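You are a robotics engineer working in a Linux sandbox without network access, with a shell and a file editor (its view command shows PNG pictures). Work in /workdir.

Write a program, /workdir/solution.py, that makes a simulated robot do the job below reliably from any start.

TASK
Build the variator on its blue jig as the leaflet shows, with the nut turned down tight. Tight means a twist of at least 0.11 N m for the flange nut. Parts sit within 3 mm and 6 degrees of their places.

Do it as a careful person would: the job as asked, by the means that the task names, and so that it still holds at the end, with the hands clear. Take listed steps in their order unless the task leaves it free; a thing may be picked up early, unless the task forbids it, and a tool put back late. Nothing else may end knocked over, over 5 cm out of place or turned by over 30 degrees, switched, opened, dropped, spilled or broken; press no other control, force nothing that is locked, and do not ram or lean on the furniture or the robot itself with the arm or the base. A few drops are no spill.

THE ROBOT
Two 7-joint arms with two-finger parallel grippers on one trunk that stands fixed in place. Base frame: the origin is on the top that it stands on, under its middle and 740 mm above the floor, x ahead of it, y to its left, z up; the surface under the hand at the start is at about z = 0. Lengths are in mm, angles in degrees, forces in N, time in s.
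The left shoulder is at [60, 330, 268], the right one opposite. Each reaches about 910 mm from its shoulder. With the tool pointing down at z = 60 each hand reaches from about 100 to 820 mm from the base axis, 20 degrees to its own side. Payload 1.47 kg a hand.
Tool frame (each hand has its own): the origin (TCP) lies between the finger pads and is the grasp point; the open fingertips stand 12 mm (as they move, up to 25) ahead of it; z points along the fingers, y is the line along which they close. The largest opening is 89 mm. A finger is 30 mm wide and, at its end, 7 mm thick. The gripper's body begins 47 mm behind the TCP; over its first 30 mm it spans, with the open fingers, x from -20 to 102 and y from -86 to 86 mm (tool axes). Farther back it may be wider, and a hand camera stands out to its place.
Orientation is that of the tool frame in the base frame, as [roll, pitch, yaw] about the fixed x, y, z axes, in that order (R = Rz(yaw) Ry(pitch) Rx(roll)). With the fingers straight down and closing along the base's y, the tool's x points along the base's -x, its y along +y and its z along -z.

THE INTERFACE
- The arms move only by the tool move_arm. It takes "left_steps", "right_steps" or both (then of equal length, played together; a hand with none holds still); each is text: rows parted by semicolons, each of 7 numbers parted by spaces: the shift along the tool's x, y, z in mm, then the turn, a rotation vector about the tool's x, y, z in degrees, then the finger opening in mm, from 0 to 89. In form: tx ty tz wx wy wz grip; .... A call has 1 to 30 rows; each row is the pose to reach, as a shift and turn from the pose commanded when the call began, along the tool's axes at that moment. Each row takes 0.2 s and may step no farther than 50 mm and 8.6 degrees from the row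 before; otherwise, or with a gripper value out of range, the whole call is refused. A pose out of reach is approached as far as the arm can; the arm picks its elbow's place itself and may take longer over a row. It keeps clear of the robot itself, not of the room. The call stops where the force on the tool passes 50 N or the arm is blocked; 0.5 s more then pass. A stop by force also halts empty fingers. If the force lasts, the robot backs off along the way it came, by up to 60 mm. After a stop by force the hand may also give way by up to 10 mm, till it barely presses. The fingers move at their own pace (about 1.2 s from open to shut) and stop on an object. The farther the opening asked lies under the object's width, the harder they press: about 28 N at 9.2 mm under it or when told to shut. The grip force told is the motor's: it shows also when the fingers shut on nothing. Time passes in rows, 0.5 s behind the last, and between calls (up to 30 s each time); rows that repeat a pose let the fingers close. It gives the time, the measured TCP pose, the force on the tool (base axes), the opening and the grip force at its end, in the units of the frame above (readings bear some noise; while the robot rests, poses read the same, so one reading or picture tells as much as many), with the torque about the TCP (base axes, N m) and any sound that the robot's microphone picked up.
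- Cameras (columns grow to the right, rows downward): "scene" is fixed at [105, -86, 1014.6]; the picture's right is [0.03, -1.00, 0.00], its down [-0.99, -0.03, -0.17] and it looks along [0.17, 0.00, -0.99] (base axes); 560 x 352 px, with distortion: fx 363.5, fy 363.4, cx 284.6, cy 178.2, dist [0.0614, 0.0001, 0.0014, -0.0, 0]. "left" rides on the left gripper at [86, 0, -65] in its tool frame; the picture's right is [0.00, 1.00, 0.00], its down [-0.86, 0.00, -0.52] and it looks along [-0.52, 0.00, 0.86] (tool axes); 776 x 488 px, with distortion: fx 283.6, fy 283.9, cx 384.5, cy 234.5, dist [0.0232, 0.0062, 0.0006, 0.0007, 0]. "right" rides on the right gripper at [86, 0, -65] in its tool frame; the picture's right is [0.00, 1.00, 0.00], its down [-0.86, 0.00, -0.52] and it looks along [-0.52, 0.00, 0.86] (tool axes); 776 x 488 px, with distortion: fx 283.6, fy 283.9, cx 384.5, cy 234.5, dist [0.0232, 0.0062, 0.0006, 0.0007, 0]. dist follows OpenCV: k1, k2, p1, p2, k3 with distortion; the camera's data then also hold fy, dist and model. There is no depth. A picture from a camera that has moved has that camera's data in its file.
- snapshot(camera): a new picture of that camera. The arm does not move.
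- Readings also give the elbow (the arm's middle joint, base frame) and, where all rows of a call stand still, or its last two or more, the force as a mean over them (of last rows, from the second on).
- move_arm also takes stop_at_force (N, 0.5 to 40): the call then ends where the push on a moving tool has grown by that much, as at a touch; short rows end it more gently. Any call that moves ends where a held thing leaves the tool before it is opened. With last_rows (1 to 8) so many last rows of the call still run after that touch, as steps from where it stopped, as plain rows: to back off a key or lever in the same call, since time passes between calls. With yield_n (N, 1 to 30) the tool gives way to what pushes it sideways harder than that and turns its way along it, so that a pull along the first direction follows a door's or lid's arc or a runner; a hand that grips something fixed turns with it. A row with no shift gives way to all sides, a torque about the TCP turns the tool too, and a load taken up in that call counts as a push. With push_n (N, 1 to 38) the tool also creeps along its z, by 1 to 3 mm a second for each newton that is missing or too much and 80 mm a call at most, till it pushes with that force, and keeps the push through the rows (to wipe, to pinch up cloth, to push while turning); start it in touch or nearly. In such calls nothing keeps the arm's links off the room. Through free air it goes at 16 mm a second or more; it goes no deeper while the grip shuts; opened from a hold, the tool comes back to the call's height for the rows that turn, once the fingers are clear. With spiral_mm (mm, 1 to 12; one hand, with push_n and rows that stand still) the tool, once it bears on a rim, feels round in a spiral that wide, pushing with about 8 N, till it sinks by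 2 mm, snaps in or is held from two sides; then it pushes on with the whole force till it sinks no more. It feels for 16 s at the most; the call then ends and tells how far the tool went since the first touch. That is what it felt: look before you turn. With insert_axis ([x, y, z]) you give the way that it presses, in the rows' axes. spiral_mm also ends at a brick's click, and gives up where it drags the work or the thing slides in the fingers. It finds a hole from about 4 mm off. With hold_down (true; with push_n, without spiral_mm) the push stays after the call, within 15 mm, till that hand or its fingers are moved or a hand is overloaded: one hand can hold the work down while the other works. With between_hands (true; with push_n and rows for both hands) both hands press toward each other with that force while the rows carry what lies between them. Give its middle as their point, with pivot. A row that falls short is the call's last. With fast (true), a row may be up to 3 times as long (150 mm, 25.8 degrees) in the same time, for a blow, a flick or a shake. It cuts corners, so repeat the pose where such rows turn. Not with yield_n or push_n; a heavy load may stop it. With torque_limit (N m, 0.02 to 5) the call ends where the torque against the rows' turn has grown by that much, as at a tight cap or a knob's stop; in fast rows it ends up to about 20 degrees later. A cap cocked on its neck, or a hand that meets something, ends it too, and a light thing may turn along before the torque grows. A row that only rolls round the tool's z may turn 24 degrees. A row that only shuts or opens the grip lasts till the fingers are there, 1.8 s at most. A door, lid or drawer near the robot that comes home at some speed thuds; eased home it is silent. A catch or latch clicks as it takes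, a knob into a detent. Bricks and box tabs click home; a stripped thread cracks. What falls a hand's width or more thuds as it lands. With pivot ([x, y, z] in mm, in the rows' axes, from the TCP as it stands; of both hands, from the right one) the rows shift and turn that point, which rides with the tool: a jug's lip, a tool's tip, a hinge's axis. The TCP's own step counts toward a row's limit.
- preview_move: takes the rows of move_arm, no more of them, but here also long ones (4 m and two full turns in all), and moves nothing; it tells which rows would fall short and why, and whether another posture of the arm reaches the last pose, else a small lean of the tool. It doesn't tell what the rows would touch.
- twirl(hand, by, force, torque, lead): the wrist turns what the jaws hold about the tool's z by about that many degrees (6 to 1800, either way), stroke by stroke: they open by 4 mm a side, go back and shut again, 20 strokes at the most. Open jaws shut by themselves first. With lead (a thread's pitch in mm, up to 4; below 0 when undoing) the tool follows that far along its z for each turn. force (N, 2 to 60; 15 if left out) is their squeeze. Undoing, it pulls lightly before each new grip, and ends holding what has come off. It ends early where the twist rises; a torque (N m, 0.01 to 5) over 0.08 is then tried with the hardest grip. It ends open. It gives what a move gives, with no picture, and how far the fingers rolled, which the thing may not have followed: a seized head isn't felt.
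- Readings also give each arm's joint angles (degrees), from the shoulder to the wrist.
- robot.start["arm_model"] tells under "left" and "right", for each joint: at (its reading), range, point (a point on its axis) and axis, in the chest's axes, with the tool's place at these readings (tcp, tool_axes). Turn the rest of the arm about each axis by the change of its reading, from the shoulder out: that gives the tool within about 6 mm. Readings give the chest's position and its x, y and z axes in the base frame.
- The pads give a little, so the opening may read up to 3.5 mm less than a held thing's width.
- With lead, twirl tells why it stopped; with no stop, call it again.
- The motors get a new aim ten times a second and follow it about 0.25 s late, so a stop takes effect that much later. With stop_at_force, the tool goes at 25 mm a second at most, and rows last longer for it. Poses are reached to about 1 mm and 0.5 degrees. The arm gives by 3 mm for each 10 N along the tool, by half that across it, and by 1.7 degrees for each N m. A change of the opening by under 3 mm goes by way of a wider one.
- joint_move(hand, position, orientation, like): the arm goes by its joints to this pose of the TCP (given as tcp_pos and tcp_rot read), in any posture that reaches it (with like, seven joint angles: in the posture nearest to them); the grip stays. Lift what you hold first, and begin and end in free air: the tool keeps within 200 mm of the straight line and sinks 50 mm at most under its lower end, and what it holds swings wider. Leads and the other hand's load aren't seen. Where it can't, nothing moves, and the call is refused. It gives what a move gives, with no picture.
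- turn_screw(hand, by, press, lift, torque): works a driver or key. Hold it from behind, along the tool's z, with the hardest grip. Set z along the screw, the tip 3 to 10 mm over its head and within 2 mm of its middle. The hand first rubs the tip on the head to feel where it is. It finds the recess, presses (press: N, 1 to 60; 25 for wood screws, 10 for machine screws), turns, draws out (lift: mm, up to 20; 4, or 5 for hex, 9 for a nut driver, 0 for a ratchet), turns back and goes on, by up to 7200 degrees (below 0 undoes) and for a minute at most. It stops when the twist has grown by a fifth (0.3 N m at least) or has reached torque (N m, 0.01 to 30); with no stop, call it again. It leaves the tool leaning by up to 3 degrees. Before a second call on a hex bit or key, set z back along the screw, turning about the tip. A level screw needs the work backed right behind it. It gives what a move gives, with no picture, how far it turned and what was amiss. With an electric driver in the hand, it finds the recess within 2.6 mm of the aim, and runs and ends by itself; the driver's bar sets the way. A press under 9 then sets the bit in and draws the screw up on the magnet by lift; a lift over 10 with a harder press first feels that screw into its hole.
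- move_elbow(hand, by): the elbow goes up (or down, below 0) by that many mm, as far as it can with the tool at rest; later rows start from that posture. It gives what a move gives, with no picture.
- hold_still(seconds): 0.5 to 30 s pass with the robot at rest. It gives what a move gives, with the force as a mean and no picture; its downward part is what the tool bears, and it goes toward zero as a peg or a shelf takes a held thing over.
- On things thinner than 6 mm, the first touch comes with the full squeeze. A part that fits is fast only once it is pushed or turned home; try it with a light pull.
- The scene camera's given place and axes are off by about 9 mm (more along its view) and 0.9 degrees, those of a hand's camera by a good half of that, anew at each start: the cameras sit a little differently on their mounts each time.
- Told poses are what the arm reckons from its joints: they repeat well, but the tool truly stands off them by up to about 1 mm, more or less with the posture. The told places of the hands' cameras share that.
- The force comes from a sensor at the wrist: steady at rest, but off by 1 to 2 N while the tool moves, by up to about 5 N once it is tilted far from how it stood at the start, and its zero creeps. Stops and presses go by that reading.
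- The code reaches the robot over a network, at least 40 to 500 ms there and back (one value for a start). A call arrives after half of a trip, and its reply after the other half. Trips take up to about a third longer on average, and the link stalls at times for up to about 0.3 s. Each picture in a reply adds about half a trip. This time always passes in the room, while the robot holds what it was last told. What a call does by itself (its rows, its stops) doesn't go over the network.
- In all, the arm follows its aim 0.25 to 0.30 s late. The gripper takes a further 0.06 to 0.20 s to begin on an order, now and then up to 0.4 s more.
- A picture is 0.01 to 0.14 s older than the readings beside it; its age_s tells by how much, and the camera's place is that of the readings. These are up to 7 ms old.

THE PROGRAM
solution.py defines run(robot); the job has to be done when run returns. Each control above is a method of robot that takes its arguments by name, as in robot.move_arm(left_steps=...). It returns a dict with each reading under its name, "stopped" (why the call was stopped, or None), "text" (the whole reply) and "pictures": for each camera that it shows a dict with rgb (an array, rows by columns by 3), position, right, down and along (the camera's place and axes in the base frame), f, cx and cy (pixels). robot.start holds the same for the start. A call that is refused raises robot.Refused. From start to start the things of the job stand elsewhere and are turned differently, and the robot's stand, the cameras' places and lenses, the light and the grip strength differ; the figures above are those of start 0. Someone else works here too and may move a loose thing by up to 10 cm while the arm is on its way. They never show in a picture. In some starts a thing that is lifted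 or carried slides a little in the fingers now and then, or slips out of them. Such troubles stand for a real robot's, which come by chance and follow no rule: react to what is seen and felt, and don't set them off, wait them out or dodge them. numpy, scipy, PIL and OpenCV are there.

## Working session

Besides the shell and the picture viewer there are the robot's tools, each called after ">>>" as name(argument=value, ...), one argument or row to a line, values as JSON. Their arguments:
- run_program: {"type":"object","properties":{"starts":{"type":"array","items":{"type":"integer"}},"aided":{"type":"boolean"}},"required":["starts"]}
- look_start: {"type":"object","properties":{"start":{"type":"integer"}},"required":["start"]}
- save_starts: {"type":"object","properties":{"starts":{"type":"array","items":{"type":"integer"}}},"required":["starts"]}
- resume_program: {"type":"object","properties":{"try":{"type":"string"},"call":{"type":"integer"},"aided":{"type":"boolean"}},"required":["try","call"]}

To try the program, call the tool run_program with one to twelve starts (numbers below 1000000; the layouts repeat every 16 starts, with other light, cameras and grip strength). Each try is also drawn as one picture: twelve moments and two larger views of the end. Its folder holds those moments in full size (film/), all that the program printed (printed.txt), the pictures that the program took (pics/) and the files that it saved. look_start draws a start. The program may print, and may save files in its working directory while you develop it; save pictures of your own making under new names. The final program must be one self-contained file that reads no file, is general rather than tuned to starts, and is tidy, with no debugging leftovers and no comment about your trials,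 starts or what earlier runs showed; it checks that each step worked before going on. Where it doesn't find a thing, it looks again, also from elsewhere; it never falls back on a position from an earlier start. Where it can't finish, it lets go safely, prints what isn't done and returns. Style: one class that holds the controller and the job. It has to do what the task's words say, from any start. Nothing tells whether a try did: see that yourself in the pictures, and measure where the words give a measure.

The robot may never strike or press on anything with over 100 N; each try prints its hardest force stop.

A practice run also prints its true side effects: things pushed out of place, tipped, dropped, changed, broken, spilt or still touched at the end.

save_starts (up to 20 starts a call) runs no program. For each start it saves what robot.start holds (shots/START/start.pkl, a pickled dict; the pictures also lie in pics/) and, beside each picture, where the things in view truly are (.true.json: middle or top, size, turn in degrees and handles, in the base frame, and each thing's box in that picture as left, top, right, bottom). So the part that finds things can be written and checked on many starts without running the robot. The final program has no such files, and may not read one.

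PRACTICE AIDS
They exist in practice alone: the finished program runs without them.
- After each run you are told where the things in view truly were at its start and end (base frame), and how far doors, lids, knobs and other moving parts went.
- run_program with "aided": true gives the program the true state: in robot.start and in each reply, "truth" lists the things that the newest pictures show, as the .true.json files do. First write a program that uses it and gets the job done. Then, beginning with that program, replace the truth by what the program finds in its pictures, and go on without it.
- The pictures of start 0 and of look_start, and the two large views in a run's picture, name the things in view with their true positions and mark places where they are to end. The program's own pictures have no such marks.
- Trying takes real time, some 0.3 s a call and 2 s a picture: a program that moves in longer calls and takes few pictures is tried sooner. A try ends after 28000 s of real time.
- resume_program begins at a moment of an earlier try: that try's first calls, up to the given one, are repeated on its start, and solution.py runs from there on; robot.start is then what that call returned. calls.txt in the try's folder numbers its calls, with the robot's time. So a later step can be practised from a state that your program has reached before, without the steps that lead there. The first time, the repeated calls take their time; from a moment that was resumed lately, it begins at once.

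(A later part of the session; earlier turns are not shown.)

>>> run_program(
  starts=[122,123,124,125,126,127,128,129,130,131,110,111],
)

```text
start 122: the program ran to its end; ended at 798 s after 404 calls; force stops 0; side effects: none; picture: runs/047_start122/film.png
truly, at the start (base frame, mm): spacer ring middle [320.0, 98.0, 3.0], turned -31.0 degrees; pulley bush middle [192.0, 17.0, 20.0], turned 37.0 degrees; pulley half middle [228.0, 203.0, 17.0], turned -179.0 degrees; ramp plate middle [401.0, 290.0, 11.0], turned 69.0 degrees; roller weight middle [381.0, -76.0, 9.0], turned -4.0 degrees; roller weight middle [195.0, -41.0, 9.0], turned -48.0 degrees; roller weight middle [256.0, 90.0, 9.0], turned 22.0 degrees; roller weight middle [333.0, -387.0, 9.0], turned 119.0 degrees; roller weight middle [259.0, -206.0, 9.0], turned -105.0 degrees; roller weight middle [396.0, -172.0, 9.0], turned 166.0 degrees; slide guide middle [502.0, 28.0, 9.0], turned -177.0 degrees; slide guide middle [417.0, 53.0, 9.0], turned 72.0 degrees; slide guide middle [413.0, -394.0, 9.0], turned 122.0 degrees; thick washer middle [339.0, -153.0, 2.0], turned 113.0 degrees; flange nut middle [501.0, -101.0, 7.0], turned -140.0 degrees; variator leaflet middle [639.0, -45.0, 133.0], turned -90.0 degrees
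truly, at the end (base frame, mm): pulley half middle [300.0, -45.0, 38.0], turned 147.0 degrees; ramp plate middle [300.0, -45.0, 54.0], turned 27.0 degrees; slide guide middle [263.0, -43.0, 49.0], turned 178.0 degrees; slide guide middle [317.0, -78.0, 49.0], turned -63.0 degrees; slide guide middle [321.0, -14.0, 49.0], turned 57.0 degrees; thick washer middle [300.0, -45.0, 67.0], turned 124.0 degrees; flange nut middle [300.0, -45.0, 75.0], turned 135.0 degrees; short spark plug middle [420.0, 395.0, 45.0], turned -90.0 degrees; sleeve nut middle [310.0, 428.0, 18.0], turned -56.0 degrees; sleeve nut middle [350.0, 428.0, 18.0], turned -39.0 degrees; plug cap middle [320.0, 355.0, 18.0], turned -90.0 degrees; sleeve nut middle [270.0, 428.0, 18.0], turned -73.0 degrees; reed valve middle [420.0, 475.0, 31.0], turned -90.0 degrees; head washer middle [310.0, 474.0, 15.0], turned -90.0 degrees; inlet stub middle [250.0, 355.0, 15.0], turned -90.0 degrees; sleeve nut middle [230.0, 428.0, 18.0], turned -90.0 degrees
The variator is built and its nut is tight.

start 123: the program ran to its end; ended at 1425 s after 744 calls; force stops 0; side effects: none; picture: runs/047_start123/film.png
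truly, at the start (base frame, mm): spacer ring middle [394.0, -102.0, 3.0], turned 42.0 degrees; pulley bush middle [233.0, 57.0, 20.0], turned -75.0 degrees; pulley half middle [182.0, 172.0, 17.0], turned -115.0 degrees; ramp plate middle [420.0, 149.0, 11.0], turned -16.0 degrees; roller weight middle [371.0, -215.0, 9.0], turned 151.0 degrees; roller weight middle [491.0, -118.0, 9.0], turned -4.0 degrees; roller weight middle [197.0, -68.0, 9.0], turned 114.0 degrees; roller weight middle [130.0, -218.0, 9.0], turned 55.0 degrees; roller weight middle [130.0, -110.0, 9.0], turned 179.0 degrees; roller weight middle [323.0, -219.0, 9.0], turned 48.0 degrees; slide guide middle [290.0, 46.0, 9.0], turned -43.0 degrees; slide guide middle [443.0, -65.0, 9.0], turned 58.0 degrees; slide guide middle [196.0, 29.0, 9.0], turned -113.0 degrees; thick washer middle [491.0, -18.0, 2.0], turned 170.0 degrees; flange nut middle [273.0, -140.0, 7.0], turned 176.0 degrees; grooved batten middle [340.0, -280.0, 7.0], turned -90.0 degrees
truly, at the end (base frame, mm): pulley half middle [300.0, -45.0, 38.0], turned 142.0 degrees; ramp plate middle [300.0, -45.0, 54.0], turned 22.0 degrees; slide guide middle [313.0, -79.0, 49.0], turned -68.0 degrees; slide guide middle [323.0, -15.0, 49.0], turned 52.0 degrees; slide guide middle [263.0, -39.0, 49.0], turned 172.0 degrees; thick washer middle [300.0, -45.0, 67.0], turned -173.0 degrees; flange nut middle [300.0, -45.0, 75.0], turned 172.0 degrees; short spark plug middle [420.0, 395.0, 45.0], turned -90.0 degrees; sleeve nut middle [310.0, 428.0, 18.0], turned -56.0 degrees; sleeve nut middle [350.0, 428.0, 18.0], turned -39.0 degrees; plug cap middle [320.0, 355.0, 18.0], turned -90.0 degrees; sleeve nut middle [270.0,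 428.0, 18.0], turned -73.0 degrees; reed valve middle [420.0, 475.0, 31.0], turned -90.0 degrees; head washer middle [310.0, 474.0, 15.0], turned -90.0 degrees; head washer middle [350.0, 474.0, 15.0], turned -90.0 degrees; inlet stub middle [250.0, 355.0, 15.0], turned -90.0 degrees
The variator is built and its nut is tight.

start 124: the program ran to its end; ended at 852 s after 455 calls; force stops 0; side effects: none; picture: runs/047_start124/film.png
truly, at the start (base frame, mm): spacer ring middle [233.0, -179.0, 3.0], turned 94.0 degrees; pulley bush middle [368.0, 88.0, 20.0], turned -16.0 degrees; pulley half middle [294.0, 261.0, 17.0], turned -174.0 degrees; ramp plate middle [450.0, -144.0, 11.0], turned 7.0 degrees; roller weight middle [250.0, 60.0, 9.0], turned 138.0 degrees; roller weight middle [209.0, -36.0, 9.0], turned -160.0 degrees; roller weight middle [229.0, -99.0, 9.0], turned 73.0 degrees; roller weight middle [385.0, -55.0, 9.0], turned -180.0 degrees; roller weight middle [313.0, -25.0, 17.0], turned -40.0 degrees; roller weight middle [476.0, 1.0, 9.0], turned 58.0 degrees; slide guide middle [180.0, -340.0, 9.0], turned 115.0 degrees; slide guide middle [422.0, -432.0, 9.0], turned -36.0 degrees; slide guide middle [166.0, -14.0, 9.0], turned -173.0 degrees; thick washer middle [312.0, -225.0, 2.0], turned -13.0 degrees; flange nut middle [488.0, -271.0, 7.0], turned 115.0 degrees; grooved batten middle [340.0, -280.0, 7.0], turned -90.0 degrees
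truly, at the end (base frame, mm): pulley half middle [300.0, -45.0, 38.0], turned 153.0 degrees; ramp plate middle [300.0, -44.0, 54.0], turned 33.0 degrees; slide guide middle [263.0, -47.0, 49.0], turned -178.0 degrees; slide guide middle [317.0, -11.0, 49.0], turned 63.0 degrees; slide guide middle [320.0, -76.0, 49.0], turned -57.0 degrees; thick washer middle [300.0, -45.0, 67.0], turned 34.0 degrees; flange nut middle [300.0, -45.0, 75.0], turned 125.0 degrees; short spark plug middle [420.0, 395.0, 45.0], turned -90.0 degrees; sleeve nut middle [350.0, 428.0, 18.0], turned -39.0 degrees; sleeve nut middle [310.0, 428.0, 18.0], turned -56.0 degrees; plug cap middle [320.0, 355.0, 18.0], turned -90.0 degrees; sleeve nut middle [270.0, 428.0, 18.0], turned -73.0 degrees; reed valve middle [420.0, 475.0, 31.0], turned -90.0 degrees; head washer middle [350.0, 474.0, 15.0], turned -90.0 degrees; head washer middle [310.0, 474.0, 15.0], turned -90.0 degrees; inlet stub middle [250.0, 355.0, 15.0], turned -90.0 degrees
The variator is built and its nut is tight.

start 125: the program ran to its end; ended at 1067 s after 581 calls; force stops 0; side effects: none; picture: runs/047_start125/film.png
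truly, at the start (base frame, mm): spacer ring middle [244.0, -135.0, 3.0], turned 137.0 degrees; pulley bush middle [125.0, 159.0, 20.0], turned -110.0 degrees; pulley half middle [383.0, -67.0, 17.0], turned -173.0 degrees; ramp plate middle [394.0, 191.0, 11.0], turned 164.0 degrees; roller weight middle [355.0, -162.0, 9.0], turned -108.0 degrees; roller weight middle [119.0, 34.0, 9.0], turned 33.0 degrees; roller weight middle [351.0, -238.0, 20.0], turned -74.0 degrees; roller weight middle [410.0, -167.0, 9.0], turned -138.0 degrees; roller weight middle [104.0, -99.0, 9.0], turned -145.0 degrees; roller weight middle [173.0, -120.0, 9.0], turned -23.0 degrees; slide guide middle [70.0, -168.0, 9.0], turned 174.0 degrees; slide guide middle [194.0, -82.0, 9.0], turned 103.0 degrees; slide guide middle [199.0, 123.0, 9.0], turned 40.0 degrees; thick washer middle [270.0, 134.0, 2.0], turned 153.0 degrees; flange nut middle [486.0, -315.0, 7.0], turned -156.0 degrees; variator leaflet middle [589.0, 5.0, 133.0], turned -90.0 degrees
truly, at the end (base frame, mm): pulley bush middle [250.0, 5.0, 42.0], turned -18.0 degrees; pulley half middle [250.0, 5.0, 38.0], turned 152.0 degrees; ramp plate middle [250.0, 4.0, 54.0], turned 152.0 degrees; slide guide middle [270.0, -27.0, 49.0], turned -56.0 degrees; slide guide middle [213.0, 3.0, 49.0], turned -179.0 degrees; slide guide middle [267.0, 37.0, 49.0], turned 62.0 degrees; thick washer middle [250.0, 5.0, 67.0], turned 91.0 degrees; flange nut middle [250.0, 5.0, 75.0], turned -117.0 degrees; short spark plug middle [370.0, 445.0, 45.0], turned -90.0 degrees; plug cap middle [270.0, 405.0, 18.0], turned -90.0 degrees; sleeve nut middle [300.0, 478.0, 18.0], turned -39.0 degrees; reed valve middle [370.0, 525.0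, 31.0], turned -90.0 degrees; sleeve nut middle [260.0, 478.0, 18.0], turned -56.0 degrees; plug holder middle [370.0, 486.0, 17.0], turned -90.0 degrees; head washer middle [300.0, 524.0, 15.0], turned -90.0 degrees; sleeve nut middle [220.0, 478.0, 18.0], turned -73.0 degrees
The variator is built and its nut is tight.

start 126: the program ran to its end; ended at 934 s after 474 calls; force stops 0; side effects: none; picture: runs/047_start126/film.png
truly, at the start (base frame, mm): spacer ring middle [284.0, -203.0, 3.0], turned 119.0 degrees; pulley bush middle [327.0, 106.0, 20.0], turned 30.0 degrees; pulley half middle [122.0, 167.0, 17.0], turned 4.0 degrees; ramp plate middle [409.0, 260.0, 11.0], turned 97.0 degrees; roller weight middle [324.0, -26.0, 17.0], turned -43.0 degrees; roller weight middle [196.0, -294.0, 9.0], turned 129.0 degrees; roller weight middle [250.0, 64.0, 9.0], turned -168.0 degrees; roller weight middle [509.0, -313.0, 9.0], turned 38.0 degrees; roller weight middle [331.0, -345.0, 9.0], turned -114.0 degrees; roller weight middle [353.0, 57.0, 9.0], turned 98.0 degrees; slide guide middle [223.0, 17.0, 9.0], turned 18.0 degrees; slide guide middle [393.0, 6.0, 9.0], turned -32.0 degrees; slide guide middle [365.0, -394.0, 9.0], turned 14.0 degrees; thick washer middle [398.0, -61.0, 2.0], turned 154.0 degrees; flange nut middle [469.0, 30.0, 7.0], turned -71.0 degrees; grooved batten middle [340.0, -280.0, 7.0], turned -90.0 degrees
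truly, at the end (base frame, mm): pulley half middle [300.0, -45.0, 38.0], turned -84.0 degrees; ramp plate middle [300.0, -45.0, 54.0], turned 37.0 degrees; slide guide middle [263.0, -50.0, 49.0], turned -175.0 degrees; slide guide middle [323.0, -75.0, 49.0], turned -54.0 degrees; slide guide middle [315.0, -11.0, 49.0], turned 66.0 degrees; thick washer middle [300.0, -45.0, 67.0], turned 170.0 degrees; flange nut middle [300.0, -45.0, 75.0], turned -116.0 degrees; short spark plug middle [420.0, 395.0, 45.0], turned -90.0 degrees; sleeve nut middle [350.0, 428.0, 18.0], turned -39.0 degrees; sleeve nut middle [310.0, 428.0, 18.0], turned -56.0 degrees; plug cap middle [320.0, 355.0, 18.0], turned -90.0 degrees; sleeve nut middle [270.0, 428.0, 18.0], turned -73.0 degrees; reed valve middle [420.0, 475.0, 31.0], turned -90.0 degrees; head washer middle [350.0, 474.0, 15.0], turned -90.0 degrees; head washer middle [310.0, 474.0, 15.0], turned -90.0 degrees; inlet stub middle [250.0, 355.0, 15.0], turned -90.0 degrees
The variator is built and its nut is tight.

start 127: the program ran to its end; ended at 982 s after 525 calls; force stops 0; side effects: none; picture: runs/047_start127/film.png
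truly, at the start (base frame, mm): spacer ring middle [87.0, -122.0, 3.0], turned -35.0 degrees; pulley bush middle [373.0, -172.0, 20.0], turned -20.0 degrees; pulley half middle [291.0, 199.0, 17.0], turned -13.0 degrees; ramp plate middle [432.0, 50.0, 11.0], turned 149.0 degrees; roller weight middle [329.0, -370.0, 9.0], turned -8.0 degrees; roller weight middle [429.0, -86.0, 9.0], turned -136.0 degrees; roller weight middle [227.0, -406.0, 9.0], turned 93.0 degrees; roller weight middle [456.0, -48.0, 9.0], turned 95.0 degrees; roller weight middle [400.0, -323.0, 9.0], turned -160.0 degrees; roller weight middle [307.0, -226.0, 7.0], turned 17.0 degrees; slide guide middle [153.0, -21.0, 9.0], turned -90.0 degrees; slide guide middle [469.0, -151.0, 9.0], turned -125.0 degrees; slide guide middle [115.0, -40.0, 9.0], turned -140.0 degrees; thick washer middle [94.0, -199.0, 2.0], turned 1.0 degrees; flange nut middle [439.0, -380.0, 7.0], turned 64.0 degrees; variator leaflet middle [624.0, -103.0, 133.0], turned -86.0 degrees
truly, at the end (base frame, mm): pulley half middle [300.0, -45.0, 38.0], turned 35.0 degrees; ramp plate middle [300.0, -45.0, 54.0], turned 155.0 degrees; slide guide middle [263.0, -48.0, 49.0], turned -175.0 degrees; slide guide middle [315.0, -11.0, 49.0], turned 65.0 degrees; slide guide middle [322.0, -76.0, 49.0], turned -55.0 degrees; thick washer middle [300.0, -45.0, 67.0], turned 0.0 degrees; flange nut middle [300.0, -45.0, 75.0], turned 69.0 degrees; short spark plug middle [420.0, 395.0, 45.0], turned -90.0 degrees; sleeve nut middle [350.0, 428.0, 18.0], turned -39.0 degrees; plug cap middle [320.0, 355.0, 18.0], turned -90.0 degrees; reed valve middle [420.0, 475.0, 31.0], turned -90.0 degrees; inlet stub middle [250.0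, 355.0, 15.0], turned -90.0 degrees; plug holder middle [420.0, 436.0, 17.0], turned -90.0 degrees; nut board middle [290.0, 450.0, 7.0], turned -90.0 degrees; grooved batten middle [315.0, -273.0, 7.0], turned -90.0 degrees; variator leaflet middle [624.0, -103.0, 133.0], turned -86.0 degrees
The variator is built and its nut is tight.

start 128: the program ran to its end; ended at 1076 s after 582 calls; force stops 0; side effects: none; picture: runs/047_start128/film.png
truly, at the start (base frame, mm): spacer ring middle [501.0, -219.0, 3.0], turned -85.0 degrees; pulley bush middle [158.0, -43.0, 20.0], turned 163.0 degrees; pulley half middle [321.0, 7.0, 17.0], turned 178.0 degrees; ramp plate middle [396.0, 153.0, 11.0], turned 160.0 degrees; roller weight middle [235.0, -252.0, 9.0], turned 57.0 degrees; roller weight middle [236.0, -14.0, 9.0], turned 68.0 degrees; roller weight middle [201.0, -73.0, 9.0], turned -58.0 degrees; roller weight middle [469.0, -47.0, 9.0], turned -96.0 degrees; roller weight middle [450.0, -108.0, 9.0], turned -166.0 degrees; roller weight middle [305.0, -236.0, 9.0], turned -65.0 degrees; slide guide middle [360.0, -447.0, 9.0], turned -143.0 degrees; slide guide middle [423.0, -216.0, 9.0], turned 149.0 degrees; slide guide middle [154.0, -113.0, 9.0], turned 63.0 degrees; thick washer middle [393.0, -153.0, 2.0], turned 68.0 degrees; flange nut middle [424.0, 25.0, 7.0], turned -86.0 degrees; grooved batten middle [340.0, -380.0, 7.0], turned -90.0 degrees
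truly, at the end (base frame, mm): pulley half middle [301.0, -145.0, 38.0], turned 154.0 degrees; ramp plate middle [300.0, -145.0, 54.0], turned 154.0 degrees; slide guide middle [317.0, -110.0, 49.0], turned 64.0 degrees; slide guide middle [264.0, -147.0, 49.0], turned -176.0 degrees; slide guide middle [322.0, -176.0, 49.0], turned -57.0 degrees; thick washer middle [301.0, -145.0, 67.0], turned 63.0 degrees; flange nut middle [300.0, -145.0, 75.0], turned -111.0 degrees; reed valve middle [420.0, 375.0, 31.0], turned -90.0 degrees; head washer middle [310.0, 374.0, 15.0], turned -90.0 degrees; head washer middle [350.0, 374.0, 15.0], turned -90.0 degrees; sleeve nut middle [310.0, 328.0, 18.0], turned -56.0 degrees; sleeve nut middle [350.0, 328.0, 18.0], turned -39.0 degrees; head washer middle [270.0, 374.0, 15.0], turned -90.0 degrees; short spark plug middle [420.0, 295.0, 45.0], turned -90.0 degrees; sleeve nut middle [270.0, 328.0, 18.0], turned -73.0 degrees; head washer middle [230.0, 374.0, 15.0], turned -90.0 degrees
The variator is built and its nut is tight.

start 129: the program ran to its end; ended at 2254 s after 1139 calls; force stops 0; side effects: none; picture: runs/047_start129/film.png
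truly, at the start (base frame, mm): spacer ring middle [197.0, -294.0, 3.0], turned 86.0 degrees; pulley bush middle [383.0, -44.0, 20.0], turned 125.0 degrees; pulley half middle [444.0, -141.0, 17.0], turned -161.0 degrees; ramp plate middle [355.0, 173.0, 11.0], turned 81.0 degrees; roller weight middle [436.0, -493.0, 9.0], turned 13.0 degrees; roller weight middle [287.0, -98.0, 17.0], turned 64.0 degrees; roller weight middle [406.0, -266.0, 9.0], turned 134.0 degrees; roller weight middle [462.0, -428.0, 7.0], turned -120.0 degrees; roller weight middle [295.0, -241.0, 9.0], turned 97.0 degrees; roller weight middle [397.0, 47.0, 9.0], turned 178.0 degrees; slide guide middle [396.0, -324.0, 9.0], turned -90.0 degrees; slide guide middle [162.0, -175.0, 9.0], turned -111.0 degrees; slide guide middle [192.0, -82.0, 9.0], turned -64.0 degrees; thick washer middle [186.0, 32.0, 2.0], turned 110.0 degrees; grooved batten middle [337.0, -410.0, 7.0], turned -88.0 degrees; variator leaflet middle [639.0, -145.0, 133.0], turned -90.0 degrees
truly, at the end (base frame, mm): pulley half middle [300.0, -145.0, 39.0], turned 152.0 degrees; ramp plate middle [300.0, -145.0, 54.0], turned 33.0 degrees; slide guide middle [318.0, -112.0, 49.0], turned 63.0 degrees; slide guide middle [263.0, -146.0, 49.0], turned -177.0 degrees; slide guide middle [320.0, -176.0, 49.0], turned -58.0 degrees; thick washer middle [300.0, -145.0, 67.0], turned 122.0 degrees; flange nut middle [122.0, -393.0, 7.0], turned 77.0 degrees; sleeve nut middle [310.0, 328.0, 18.0], turned -56.0 degrees; short spark plug middle [420.0, 295.0, 45.0], turned -90.0 degrees; sleeve nut middle [270.0, 328.0, 18.0], turned -73.0 degrees; head washer middle [230.0, 374.0, 15.0], turned -90.0 degrees; nut board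 middle [290.0, 350.0, 7.0], turned -90.0 degrees; sleeve nut middle [230.0, 328.0, 18.0], turned -90.0 degrees; plug holder middle [420.0, 336.0, 17.0], turned -90.0 degrees; plug cap middle [320.0, 255.0, 18.0], turned -90.0 degrees; inlet stub middle [250.0, 255.0, 15.0], turned -90.0 degrees
Stopped: the nut does not get to its place. Not done: nut.

start 130: the program ran to its end; ended at 989 s after 484 calls; force stops 0; side effects: none; picture: runs/047_start130/film.png
truly, at the start (base frame, mm): spacer ring middle [163.0, 148.0, 3.0], turned 108.0 degrees; pulley bush middle [411.0, -85.0, 20.0], turned -126.0 degrees; pulley half middle [278.0, 126.0, 17.0], turned -92.0 degrees; ramp plate middle [320.0, 258.0, 11.0], turned -140.0 degrees; roller weight middle [339.0, 4.0, 17.0], turned -27.0 degrees; roller weight middle [470.0, -220.0, 9.0], turned -55.0 degrees; roller weight middle [333.0, -198.0, 9.0], turned -3.0 degrees; roller weight middle [322.0, -371.0, 9.0], turned 65.0 degrees; roller weight middle [261.0, -161.0, 9.0], turned -10.0 degrees; roller weight middle [488.0, -305.0, 9.0], turned 36.0 degrees; slide guide middle [482.0, -94.0, 9.0], turned 138.0 degrees; slide guide middle [369.0, -227.0, 9.0], turned 22.0 degrees; slide guide middle [380.0, 39.0, 9.0], turned -163.0 degrees; thick washer middle [415.0, -202.0, 2.0], turned -92.0 degrees; flange nut middle [175.0, -146.0, 7.0], turned 1.0 degrees; grooved batten middle [340.0, -280.0, 7.0], turned -90.0 degrees
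truly, at the end (base frame, mm): pulley half middle [300.0, -45.0, 38.0], turned -83.0 degrees; ramp plate middle [300.0, -45.0, 54.0], turned 158.0 degrees; slide guide middle [263.0, -50.0, 49.0], turned -171.0 degrees; slide guide middle [315.0, -10.0, 49.0], turned 68.0 degrees; slide guide middle [323.0, -75.0, 49.0], turned -53.0 degrees; thick washer middle [300.0, -44.0, 67.0], turned -69.0 degrees; flange nut middle [300.0, -45.0, 75.0], turned 0.0 degrees; short spark plug middle [420.0, 395.0, 45.0], turned -90.0 degrees; sleeve nut middle [350.0, 428.0, 18.0], turned -39.0 degrees; plug cap middle [320.0, 355.0, 18.0], turned -90.0 degrees; sleeve nut middle [310.0, 428.0, 18.0], turned -56.0 degrees; sleeve nut middle [270.0, 428.0, 18.0], turned -73.0 degrees; reed valve middle [420.0, 475.0, 31.0], turned -90.0 degrees; head washer middle [350.0, 474.0, 15.0], turned -90.0 degrees; head washer middle [310.0, 474.0, 15.0], turned -90.0 degrees; inlet stub middle [250.0, 355.0, 15.0], turned -90.0 degrees
The variator is built and its nut is tight.

start 131: the program ran to its end; ended at 833 s after 426 calls; force stops 0; side effects: none; picture: runs/047_start131/film.png
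truly, at the start (base frame, mm): spacer ring middle [265.0, 183.0, 3.0], turned -95.0 degrees; pulley bush middle [342.0, 60.0, 20.0], turned 143.0 degrees; pulley half middle [138.0, -33.0, 17.0], turned 64.0 degrees; ramp plate middle [225.0, 272.0, 11.0], turned -12.0 degrees; roller weight middle [223.0, -131.0, 9.0], turned -8.0 degrees; roller weight middle [473.0, 20.0, 9.0], turned 25.0 degrees; roller weight middle [131.0, -220.0, 9.0], turned 174.0 degrees; roller weight middle [329.0, -39.0, 17.0], turned 2.0 degrees; roller weight middle [389.0, -185.0, 9.0], turned 40.0 degrees; roller weight middle [188.0, -190.0, 9.0], turned 173.0 degrees; slide guide middle [467.0, -218.0, 9.0], turned -117.0 degrees; slide guide middle [356.0, -343.0, 9.0], turned -93.0 degrees; slide guide middle [443.0, -68.0, 9.0], turned -159.0 degrees; thick washer middle [387.0, -121.0, 2.0], turned -33.0 degrees; flange nut middle [445.0, -29.0, 7.0], turned 91.0 degrees; grooved batten middle [340.0, -280.0, 7.0], turned -90.0 degrees
truly, at the end (base frame, mm): pulley half middle [300.0, -45.0, 38.0], turned 152.0 degrees; ramp plate middle [300.0, -45.0, 54.0], turned -87.0 degrees; slide guide middle [317.0, -12.0, 49.0], turned 62.0 degrees; slide guide middle [320.0, -77.0, 49.0], turned -58.0 degrees; slide guide middle [262.0, -46.0, 49.0], turned -178.0 degrees; thick washer middle [300.0, -45.0, 67.0], turned -71.0 degrees; flange nut middle [300.0, -45.0, 75.0], turned 6.0 degrees; inlet stub middle [250.0, 355.0, 15.0], turned -90.0 degrees; grooved batten middle [340.0, -280.0, 7.0], turned -90.0 degrees
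The variator is built and its nut is tight.

start 110: the program ran to its end; ended at 867 s after 463 calls; force stops 0; side effects: none; picture: runs/047_start110/film.png
truly, at the start (base frame, mm): spacer ring middle [283.0, -203.0, 3.0], turned 119.0 degrees; pulley bush middle [327.0, 106.0, 20.0], turned 30.0 degrees; pulley half middle [122.0, 167.0, 17.0], turned 4.0 degrees; ramp plate middle [409.0, 260.0, 11.0], turned 97.0 degrees; roller weight middle [324.0, -26.0, 17.0], turned -43.0 degrees; roller weight middle [196.0, -294.0, 9.0], turned 129.0 degrees; roller weight middle [250.0, 64.0, 9.0], turned -168.0 degrees; roller weight middle [509.0, -313.0, 9.0], turned 38.0 degrees; roller weight middle [331.0, -345.0, 9.0], turned -114.0 degrees; roller weight middle [353.0, 57.0, 9.0], turned 98.0 degrees; slide guide middle [223.0, 17.0, 9.0], turned 18.0 degrees; slide guide middle [393.0, 6.0, 9.0], turned -32.0 degrees; slide guide middle [365.0, -394.0, 9.0], turned 14.0 degrees; thick washer middle [398.0, -61.0, 2.0], turned 154.0 degrees; flange nut middle [469.0, 29.0, 7.0], turned -71.0 degrees; grooved batten middle [340.0, -280.0, 7.0], turned -90.0 degrees
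truly, at the end (base frame, mm): pulley half middle [301.0, -44.0, 38.0], turned -92.0 degrees; ramp plate middle [300.0, -44.0, 54.0], turned 27.0 degrees; slide guide middle [263.0, -43.0, 49.0], turned 177.0 degrees; slide guide middle [318.0, -78.0, 49.0], turned -62.0 degrees; slide guide middle [321.0, -13.0, 49.0], turned 56.0 degrees; thick washer middle [300.0, -45.0, 67.0], turned 156.0 degrees; flange nut middle [300.0, -45.0, 75.0], turned -106.0 degrees; short spark plug middle [420.0, 395.0, 45.0], turned -90.0 degrees; sleeve nut middle [350.0, 428.0, 18.0], turned -39.0 degrees; sleeve nut middle [310.0, 428.0, 18.0], turned -56.0 degrees; plug cap middle [320.0, 355.0, 18.0], turned -90.0 degrees; sleeve nut middle [270.0, 428.0, 18.0], turned -73.0 degrees; reed valve middle [420.0, 475.0, 31.0], turned -90.0 degrees; head washer middle [350.0, 474.0, 15.0], turned -90.0 degrees; head washer middle [310.0, 474.0, 15.0], turned -90.0 degrees; inlet stub middle [250.0, 355.0, 15.0], turned -90.0 degrees
The variator is built and its nut is tight.

start 111: the program ran to its end; ended at 1022 s after 509 calls; force stops 0; side effects: none; picture: runs/047_start111/film.png
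truly, at the start (base frame, mm): spacer ring middle [87.0, -122.0, 3.0], turned -35.0 degrees; pulley bush middle [373.0, -172.0, 20.0], turned -20.0 degrees; pulley half middle [291.0, 199.0, 17.0], turned -13.0 degrees; ramp plate middle [432.0, 50.0, 11.0], turned 149.0 degrees; roller weight middle [329.0, -370.0, 9.0], turned -8.0 degrees; roller weight middle [429.0, -86.0, 9.0], turned -136.0 degrees; roller weight middle [227.0, -406.0, 9.0], turned 93.0 degrees; roller weight middle [456.0, -48.0, 9.0], turned 95.0 degrees; roller weight middle [400.0, -323.0, 9.0], turned -160.0 degrees; roller weight middle [307.0, -226.0, 7.0], turned 17.0 degrees; slide guide middle [153.0, -21.0, 9.0], turned -90.0 degrees; slide guide middle [469.0, -151.0, 9.0], turned -125.0 degrees; thick washer middle [94.0, -199.0, 2.0], turned 1.0 degrees; flange nut middle [439.0, -380.0, 7.0], turned 64.0 degrees; grooved batten middle [315.0, -273.0, 7.0], turned -90.0 degrees; variator leaflet middle [624.0, -103.0, 133.0], turned -86.0 degrees
truly, at the end (base frame, mm): pulley half middle [300.0, -45.0, 38.0], turned 29.0 degrees; ramp plate middle [300.0, -46.0, 54.0], turned 148.0 degrees; slide guide middle [318.0, -79.0, 49.0], turned -62.0 degrees; slide guide middle [320.0, -13.0, 49.0], turned 58.0 degrees; slide guide middle [263.0, -44.0, 49.0], turned 178.0 degrees; thick washer middle [300.0, -45.0, 67.0], turned -28.0 degrees; flange nut middle [300.0, -45.0, 75.0], turned 76.0 degrees; plug cap middle [320.0, 355.0, 18.0], turned -90.0 degrees; inlet stub middle [250.0, 355.0, 15.0], turned -90.0 degrees; plug holder middle [420.0, 436.0, 17.0], turned -90.0 degrees; grooved batten middle [315.0, -273.0, 7.0], turned -90.0 degrees; variator leaflet middle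 [624.0, -103.0, 133.0], turned -86.0 degrees
The variator is built and its nut is tight.
```

```bash
cd /workdir; cmp solution.py /tmp/solution_v2.py && echo same; ls runs | tail -15; cd dev; python rollers.py 047 && echo ok
```

```text
same
043_start109
045_start108
046_start120
047_start110
047_start111
047_start122
047_start123
047_start124
047_start125
047_start126
047_start127
047_start128
047_start129
047_start130
047_start131
ok
```

```bash
cd /workdir/runs; for d in 047_*; do echo "== $d"; cat $d/printed.txt | tail -8; grep -c . $d/calls.txt; grep -i -c -E "thud|left the tool|slip" $d/calls.txt; done; ls 047_start129; head -5 047_start129/calls.txt
```

```text
== 047_start110
The variator is built and its nut is tight.
463
0
== 047_start111
The variator is built and its nut is tight.
506
0
== 047_start122
The variator is built and its nut is tight.
404
0
== 047_start123
The variator is built and its nut is tight.
744
0
== 047_start124
The variator is built and its nut is tight.
455
0
== 047_start125
The variator is built and its nut is tight.
581
0
== 047_start126
The variator is built and its nut is tight.
474
0
== 047_start127
The variator is built and its nut is tight.
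525
0
== 047_start128
The variator is built and its nut is tight.
581
0
== 047_start129
Stopped: the nut does not get to its place. Not done: nut.
1130
0
== 047_start130
The variator is built and its nut is tight.
484
0
== 047_start131
The variator is built and its nut is tight.
426
0
calls.txt
film
film.png
pics
printed.txt
solution.py
1 3.3 s joint_move
2 5.5 s joint_move
3 5.6 s snapshot
4 8.1 s joint_move
5 8.2 s snapshot
```

View /workdir/dev/a.png

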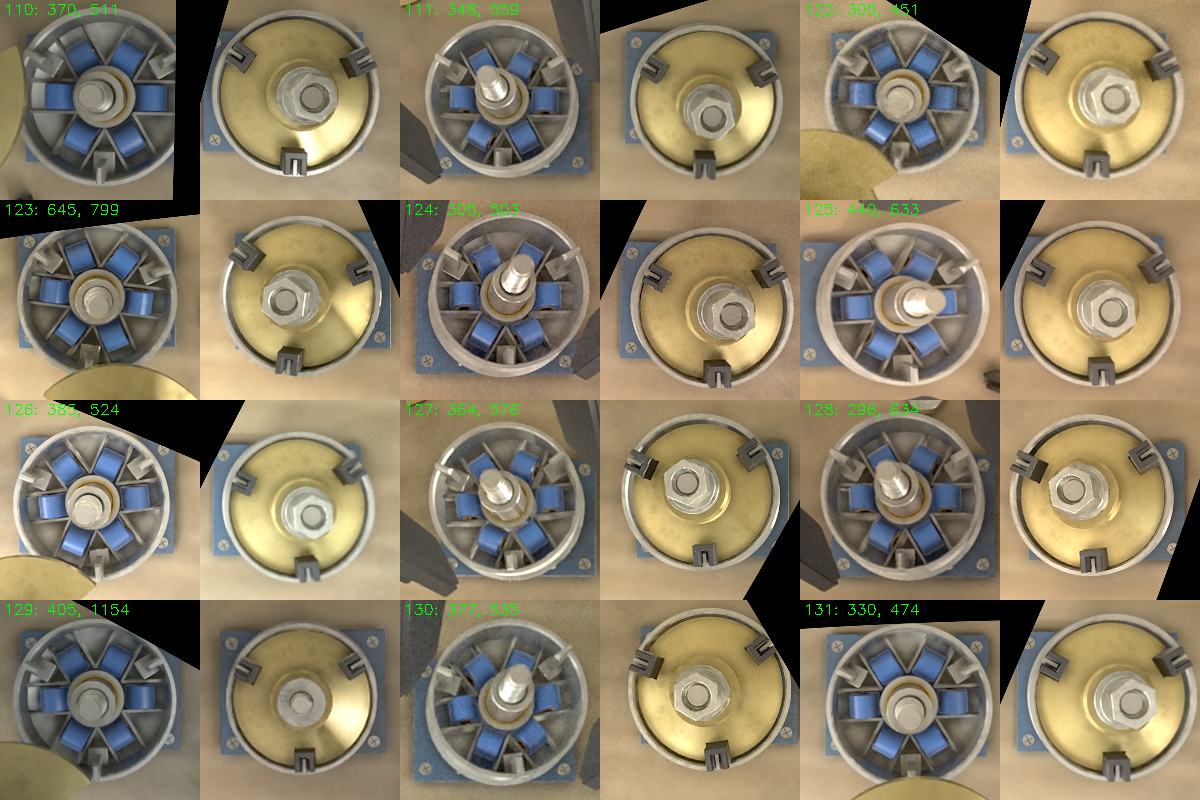

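View /workdir/runs/047_start129/film.png

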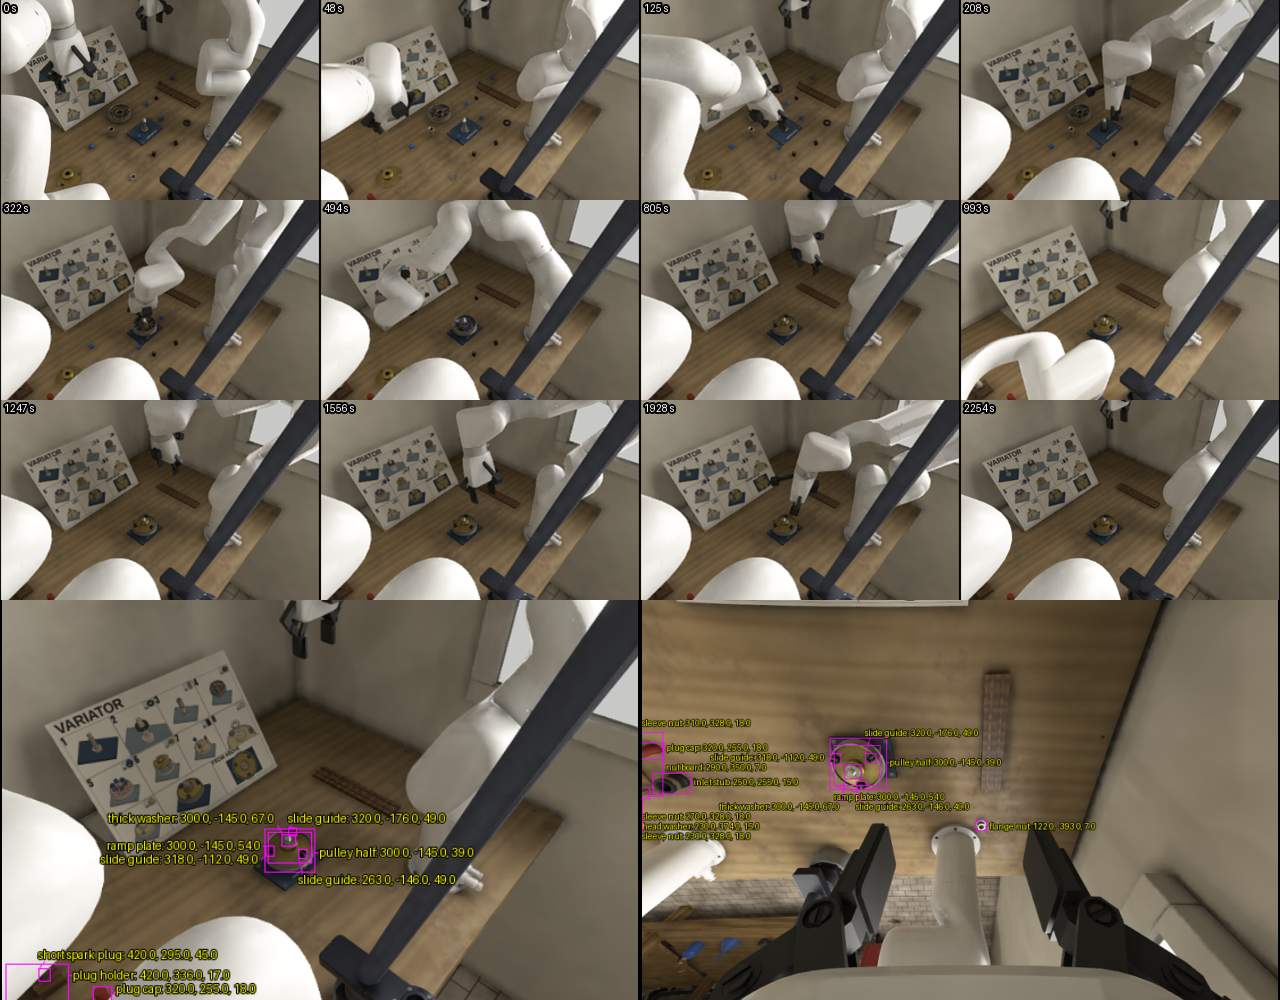

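```bash
cd /workdir; ls runs/047_start129/pics | grep png | wc -l; ls runs/047_start129/pics | grep png | tr '\n' ' '; ls runs/047_start129/film; grep -n "def " solution.py
```

```text
295
000_left.png 000_right.png 000_scene.png 004_right.png 006_right.png 010_right.png 015_right.png 021_right.png 023_right.png 026_right.png 031_left.png 034_left.png 036_left.png 042_left.png 044_left.png 047_left.png 049_left.png 057_left.png 060_left.png 075_left.png 077_left.png 082_right.png 086_right.png 1007_right.png 1011_right.png 1013_right.png 1015_right.png 1017_right.png 1019_right.png 1021_right.png 1023_right.png 1025_right.png 1030_right.png 1035_left.png 1037_left.png 1039_left.png 1043_left.png 1046_left.png 1048_left.png 1050_left.png 1053_left.png 1055_left.png 1060_right.png 1068_right.png 1072_right.png 1074_right.png 1076_right.png 1079_right.png 1081_right.png 1083_right.png 1085_right.png 1087_right.png 1091_right.png 1096_left.png 1098_left.png 1100_left.png 1104_left.png 1107_left.png 1109_left.png 110_right.png 1111_left.png 1114_left.png 1116_left.png 1121_right.png 1130_right.png 1134_right.png 1136_right.png 1138_right.png 113_right.png 1141_right.png 1144_right.png 1146_right.png 1148_right.png 1150_right.png 1152_right.png 1154_right.png 1159_right.png 1164_left.png 1166_left.png 1168_left.png 1172_left.png 1175_left.png 1177_left.png 1179_left.png 1182_left.png 1184_left.png 1189_right.png 1197_right.png 1201_right.png 1203_right.png 1205_right.png 125_right.png 133_right.png 137_right.png 140_right.png 151_right.png 159_right.png 162_right.png 166_right.png 172_right.png 175_right.png 186_right.png 193_right.png 198_right.png 201_right.png 216_right.png 224_right.png 227_right.png 230_right.png 240_right.png 247_right.png 251_right.png 254_right.png 266_right.png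 273_right.png 280_right.png 283_right.png 293_right.png 301_right.png 305_left.png 308_left.png 317_left.png 324_left.png 330_right.png 333_right.png 363_right.png 366_right.png 377_right.png 384_right.png 389_left.png 393_left.png 405_left.png 412_left.png 416_left.png 419_left.png 427_left.png 436_left.png 441_right.png 444_right.png 454_right.png 464_right.png 467_right.png 470_right.png 489_left.png 492_left.png 501_left.png 510_left.png 514_left.png 517_left.png 527_left.png 534_left.png 545_right.png 548_right.png 561_right.png 563_right.png 566_right.png 568_right.png 570_right.png 574_right.png 579_left.png 581_left.png 583_left.png 587_left.png 591_left.png 593_left.png 595_left.png 598_left.png 600_left.png 605_right.png 613_right.png 618_right.png 620_right.png 622_right.png 624_right.png 626_right.png 628_right.png 630_right.png 632_right.png 637_right.png 642_left.png 644_left.png 646_left.png 650_left.png 653_left.png 655_left.png 657_left.png 661_left.png 663_left.png 668_right.png 676_right.png 680_right.png 682_right.png 684_right.png 688_right.png 691_right.png 696_right.png 699_right.png 701_right.png 703_right.png 706_right.png 708_right.png 710_right.png 714_right.png 719_left.png 721_left.png 723_left.png 727_left.png 730_left.png 732_left.png 734_left.png 738_left.png 740_left.png 745_right.png 753_right.png 757_right.png 759_right.png 761_right.png 763_right.png 765_right.png 768_right.png 770_right.png 772_right.png 776_right.png 781_left.png 783_left.png 785_left.png 789_left.png 792_left.png 794_left.png 796_left.png 799_left.png 801_left.png 807_right.png 815_right.png 819_right.png 821_right.png 823_right.png 826_right.png 829_right.png 831_right.png 833_right.png 836_right.png 838_right.png 840_right.png 844_right.png 849_left.png 851_left.png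 853_left.png 857_left.png 860_left.png 862_left.png 864_left.png 867_left.png 869_left.png 874_right.png 885_right.png 888_right.png 890_right.png 892_right.png 894_right.png 896_right.png 898_right.png 900_right.png 902_right.png 907_right.png 912_left.png 914_left.png 916_left.png 920_left.png 923_left.png 925_left.png 927_left.png 930_left.png 932_left.png 937_right.png 945_right.png 949_right.png 951_right.png 954_right.png 956_right.png 958_right.png 960_right.png 962_right.png 964_right.png 968_right.png 973_left.png 975_left.png 977_left.png 981_left.png 984_left.png 987_left.png 989_left.png 992_left.png 994_left.png 999_right.png 00_0s.png
01_48s.png
02_125s.png
03_208s.png
04_322s.png
05_494s.png
06_805s.png
07_993s.png
08_1247s.png
09_1556s.png
10_1928s.png
11_2254s.png
23:def turn(vector):
28:def turn_vector(matrix):
32:def spin(angle):
36:def bearing(vector):
40:def wrap(angle, period=360.0):
44:def length(vectors):
48:def unit(vectors):
52:def apart(a, b):
57:def at_height(point, z):
61:def downward(heading, lean=0.0):
69:def compose(a, b):
73:def invert(pose):
77:def raised(pose, by):
81:def place_points(pose, points):
85:def block(centre, top, radius=0.0, half=(0, 0), axes=np.eye(3)):
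89:def rounded_gap(excess):
94:def side_gap(points, body):
98:def block_gap(points, body):
106:def ring(radius, z, centre=(0, 0)):
112:def path(*corners, pitch=1.5):
121:def prism(corners, foot, top, pitch=1.5):
126:def repeated(edges, times):
130:def folded(x, y, times):
136:def tube(radii, height, tone):
143:def jig_shape():
152:def pulley_shape():
154:    def solid(x, y, z, r):
168:def ramp_shape():
170:    def solid(x, y, z, r):
182:def guide_shape():
189:def nut_shape():
197:def batten_shape():
218:def is_inside(kind, points):
223:def middle(kind, pose):
227:def centred(kind, centre, axes):
232:def blocks_of(kind, pose):
249:def tip_depth(opening):
254:def pack(image):
258:def sample(packed, pixels):
263:def make_view(picture, hand, tool, opening):
279:def shades_at(view, pixels):
284:def edge_field(tones):
291:def remounted(view, mount):
296:def project(view, points):
308:def in_sight(view, points, margin=3):
323:def visible_edges(view, kind, pose, others=()):
344:def support(view, kind, pose, shifts=np.zeros((1, 3)), others=(), coarse=False):
355:def score(views, kind, pose, shifts=np.zeros((1, 3)), others=(), coarse=False):
360:def match_edges(view, kind, pose, reach, others=()):
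380:def misfit(view, match, pose):
387:def refine(views, kind, pose, freedom, others=(), reaches=(3, 2, 1.5), frame=np.eye(3)):
392:    def moved(values):
397:    def residuals(values):
407:def search(views, kind, poses, span, others=()):
424:def fit_mount(views, jig):
437:    def residuals(values):
451:def make_arm(start, hand):
459:def forward(arm, postures):
472:def solve(arm, pose, seeds):
489:def seed_postures(arm, pose):
496:def hand_spheres(opening):
507:def link_spheres(arm, postures):
520:def placed_spheres(tool, opening):
535:def map_points(z, step=1):
540:def map_value(image, points):
545:def vantage(view, points):
555:def overhead(views, z):
567:def colour_marks(shades):
573:def surroundings(image, size):
579:def patches(mask, half, tolerance):
591:def blue_plates(views):
595:def read_room(views, room, jig):
624:def ring_pattern(radii):
632:def outline_patterns(kind):
640:def likeness(views, kind, tumbled=False):
660:def peaks(image, spacing, count):
667:def resting_poses(kind, spot, floors=(0,), tumbled=False):
682:def best_views(views, point, count=2):
693:def floors_at(things, spot):
704:def is_shown(view, kind, pose, others):
709:def has_tone(view, kind, pose, merit):
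722:def credit(room, kind, pose):
727:def is_plausible(views, kind, pose, merit):
734:def is_certain(part, room):
740:def find_parts(views, room, kind, count, known, area=None, tumbled=False):
745:    def vacant(spot):
764:def neighbours(things, point):
771:def relief(things):
780:def toned_share(views, kind, axes, centres):
790:def is_sunk(kind, pose, others):
798:def find_fallen(views, kind, things):
803:    def resting(axes, spots):
808:    def best_at(axes, centres):
840:def is_fallen(part):
863:def tilt_of(kind, axes):
869:def at_rest(kind, pose):
876:def fingertips(tool, width):
880:def underside(kind, pose):
884:def grips(kind, pose):
918:def tilted_grips(kind, pose):
933:def ways_to_take(part):
937:def seats(kind):
950:def aloof(tool):
957:def is_alike(a, b):
972:    def __init__(self, robot):
988:    def tool(self, hand):
992:    def joints(self, hand):
995:    def width(self, hand):
998:    def read(self, reply):
1004:    def look(self, hand):
1010:    def known(self, but=None):
1013:    def last_fitted(self, kind):
1018:    def carry_height(self):
1021:    def hovering(self, tool, ahead=0.0, grip=None):
1028:    def room_gap(self, spheres):
1041:    def things_gap(self, spheres, but=None):
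1049:    def arm_gap(self, hand, postures, opening, floor, posture):
1072:    def postures(self, hand, poses, opening):
1089:    def route(self, hand, goal):
1093:        def gap(postures):
1097:        def is_free(a, b):
1100:        def pieces(a, b):
1107:        def extended(ways, stop):
1128:    def swing(self, hand, posture, pose=None):
1145:    def travel(self, hand, pose, onward=()):
1159:    def move(self, hand, pose=None, opening=None, step=30, **options):
1176:    def lift(self, hand):
1184:    def park(self, hand):
1192:    def take_over(self, hand):
1198:    def look_about(self, hand):
1207:    def calibrate(self, hand, views):
1225:    def survey(self):
1239:    def take_stock(self, views, wanted=None):
1246:    def look_down_at(self, spot):
1262:    def spot(self, kind, views, area=None, only_certain=True, rivals=()):
1272:    def search_work(self, kind, views):
1279:    def is_due(self, kind):
1282:    def is_askew(self, part):
1290:    def is_on_thread(self, part):
1295:    def seek(self, kind, near=None, views=()):
1323:    def plan(self, parts, goals):
1352:    def reachable(self, hand, grip, goals, enough=3):
1361:    def free_seats(self, kind):
1367:    def seat_goals(self, grip):
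1380:    def free_spots(self):
1394:    def table_goals(self, grip):
1414:    def hover(self, hand, tool, grip=None):
1421:    def sight(self, views, part, span):
1443:    def forget(self, part):
1448:    def follow(self, plan):
1457:    def approach(self, plan):
1492:    def take(self, plan):
1518:    def is_holding(self):
1521:    def has_lost(self):
1524:    def let_go(self, by=8):
1530:    def recover(self):
1537:    def carry(self, goals):
1547:    def set_down(self):
1572:    def shift(self, parts):
1582:    def salvage(self, part):
1595:    def measure_hold(self, view):
1610:    def measure_fitted(self, view, part, span=15):
1620:    def measure_guide_seats(self, view, locked):
1628:    def line_up(self, goal):
1652:    def press_in(self, tool, firmly):
1670:    def tighten(self, hand):
1680:    def is_seated(self, kind, views):
1702:    def release(self):
1716:    def insert(self):
1731:    def in_the_way(self, kind):
1739:    def beside(self, parts):
1744:    def fit(self, kind):
1771:    def build(self):
1785:def run(robot):
```

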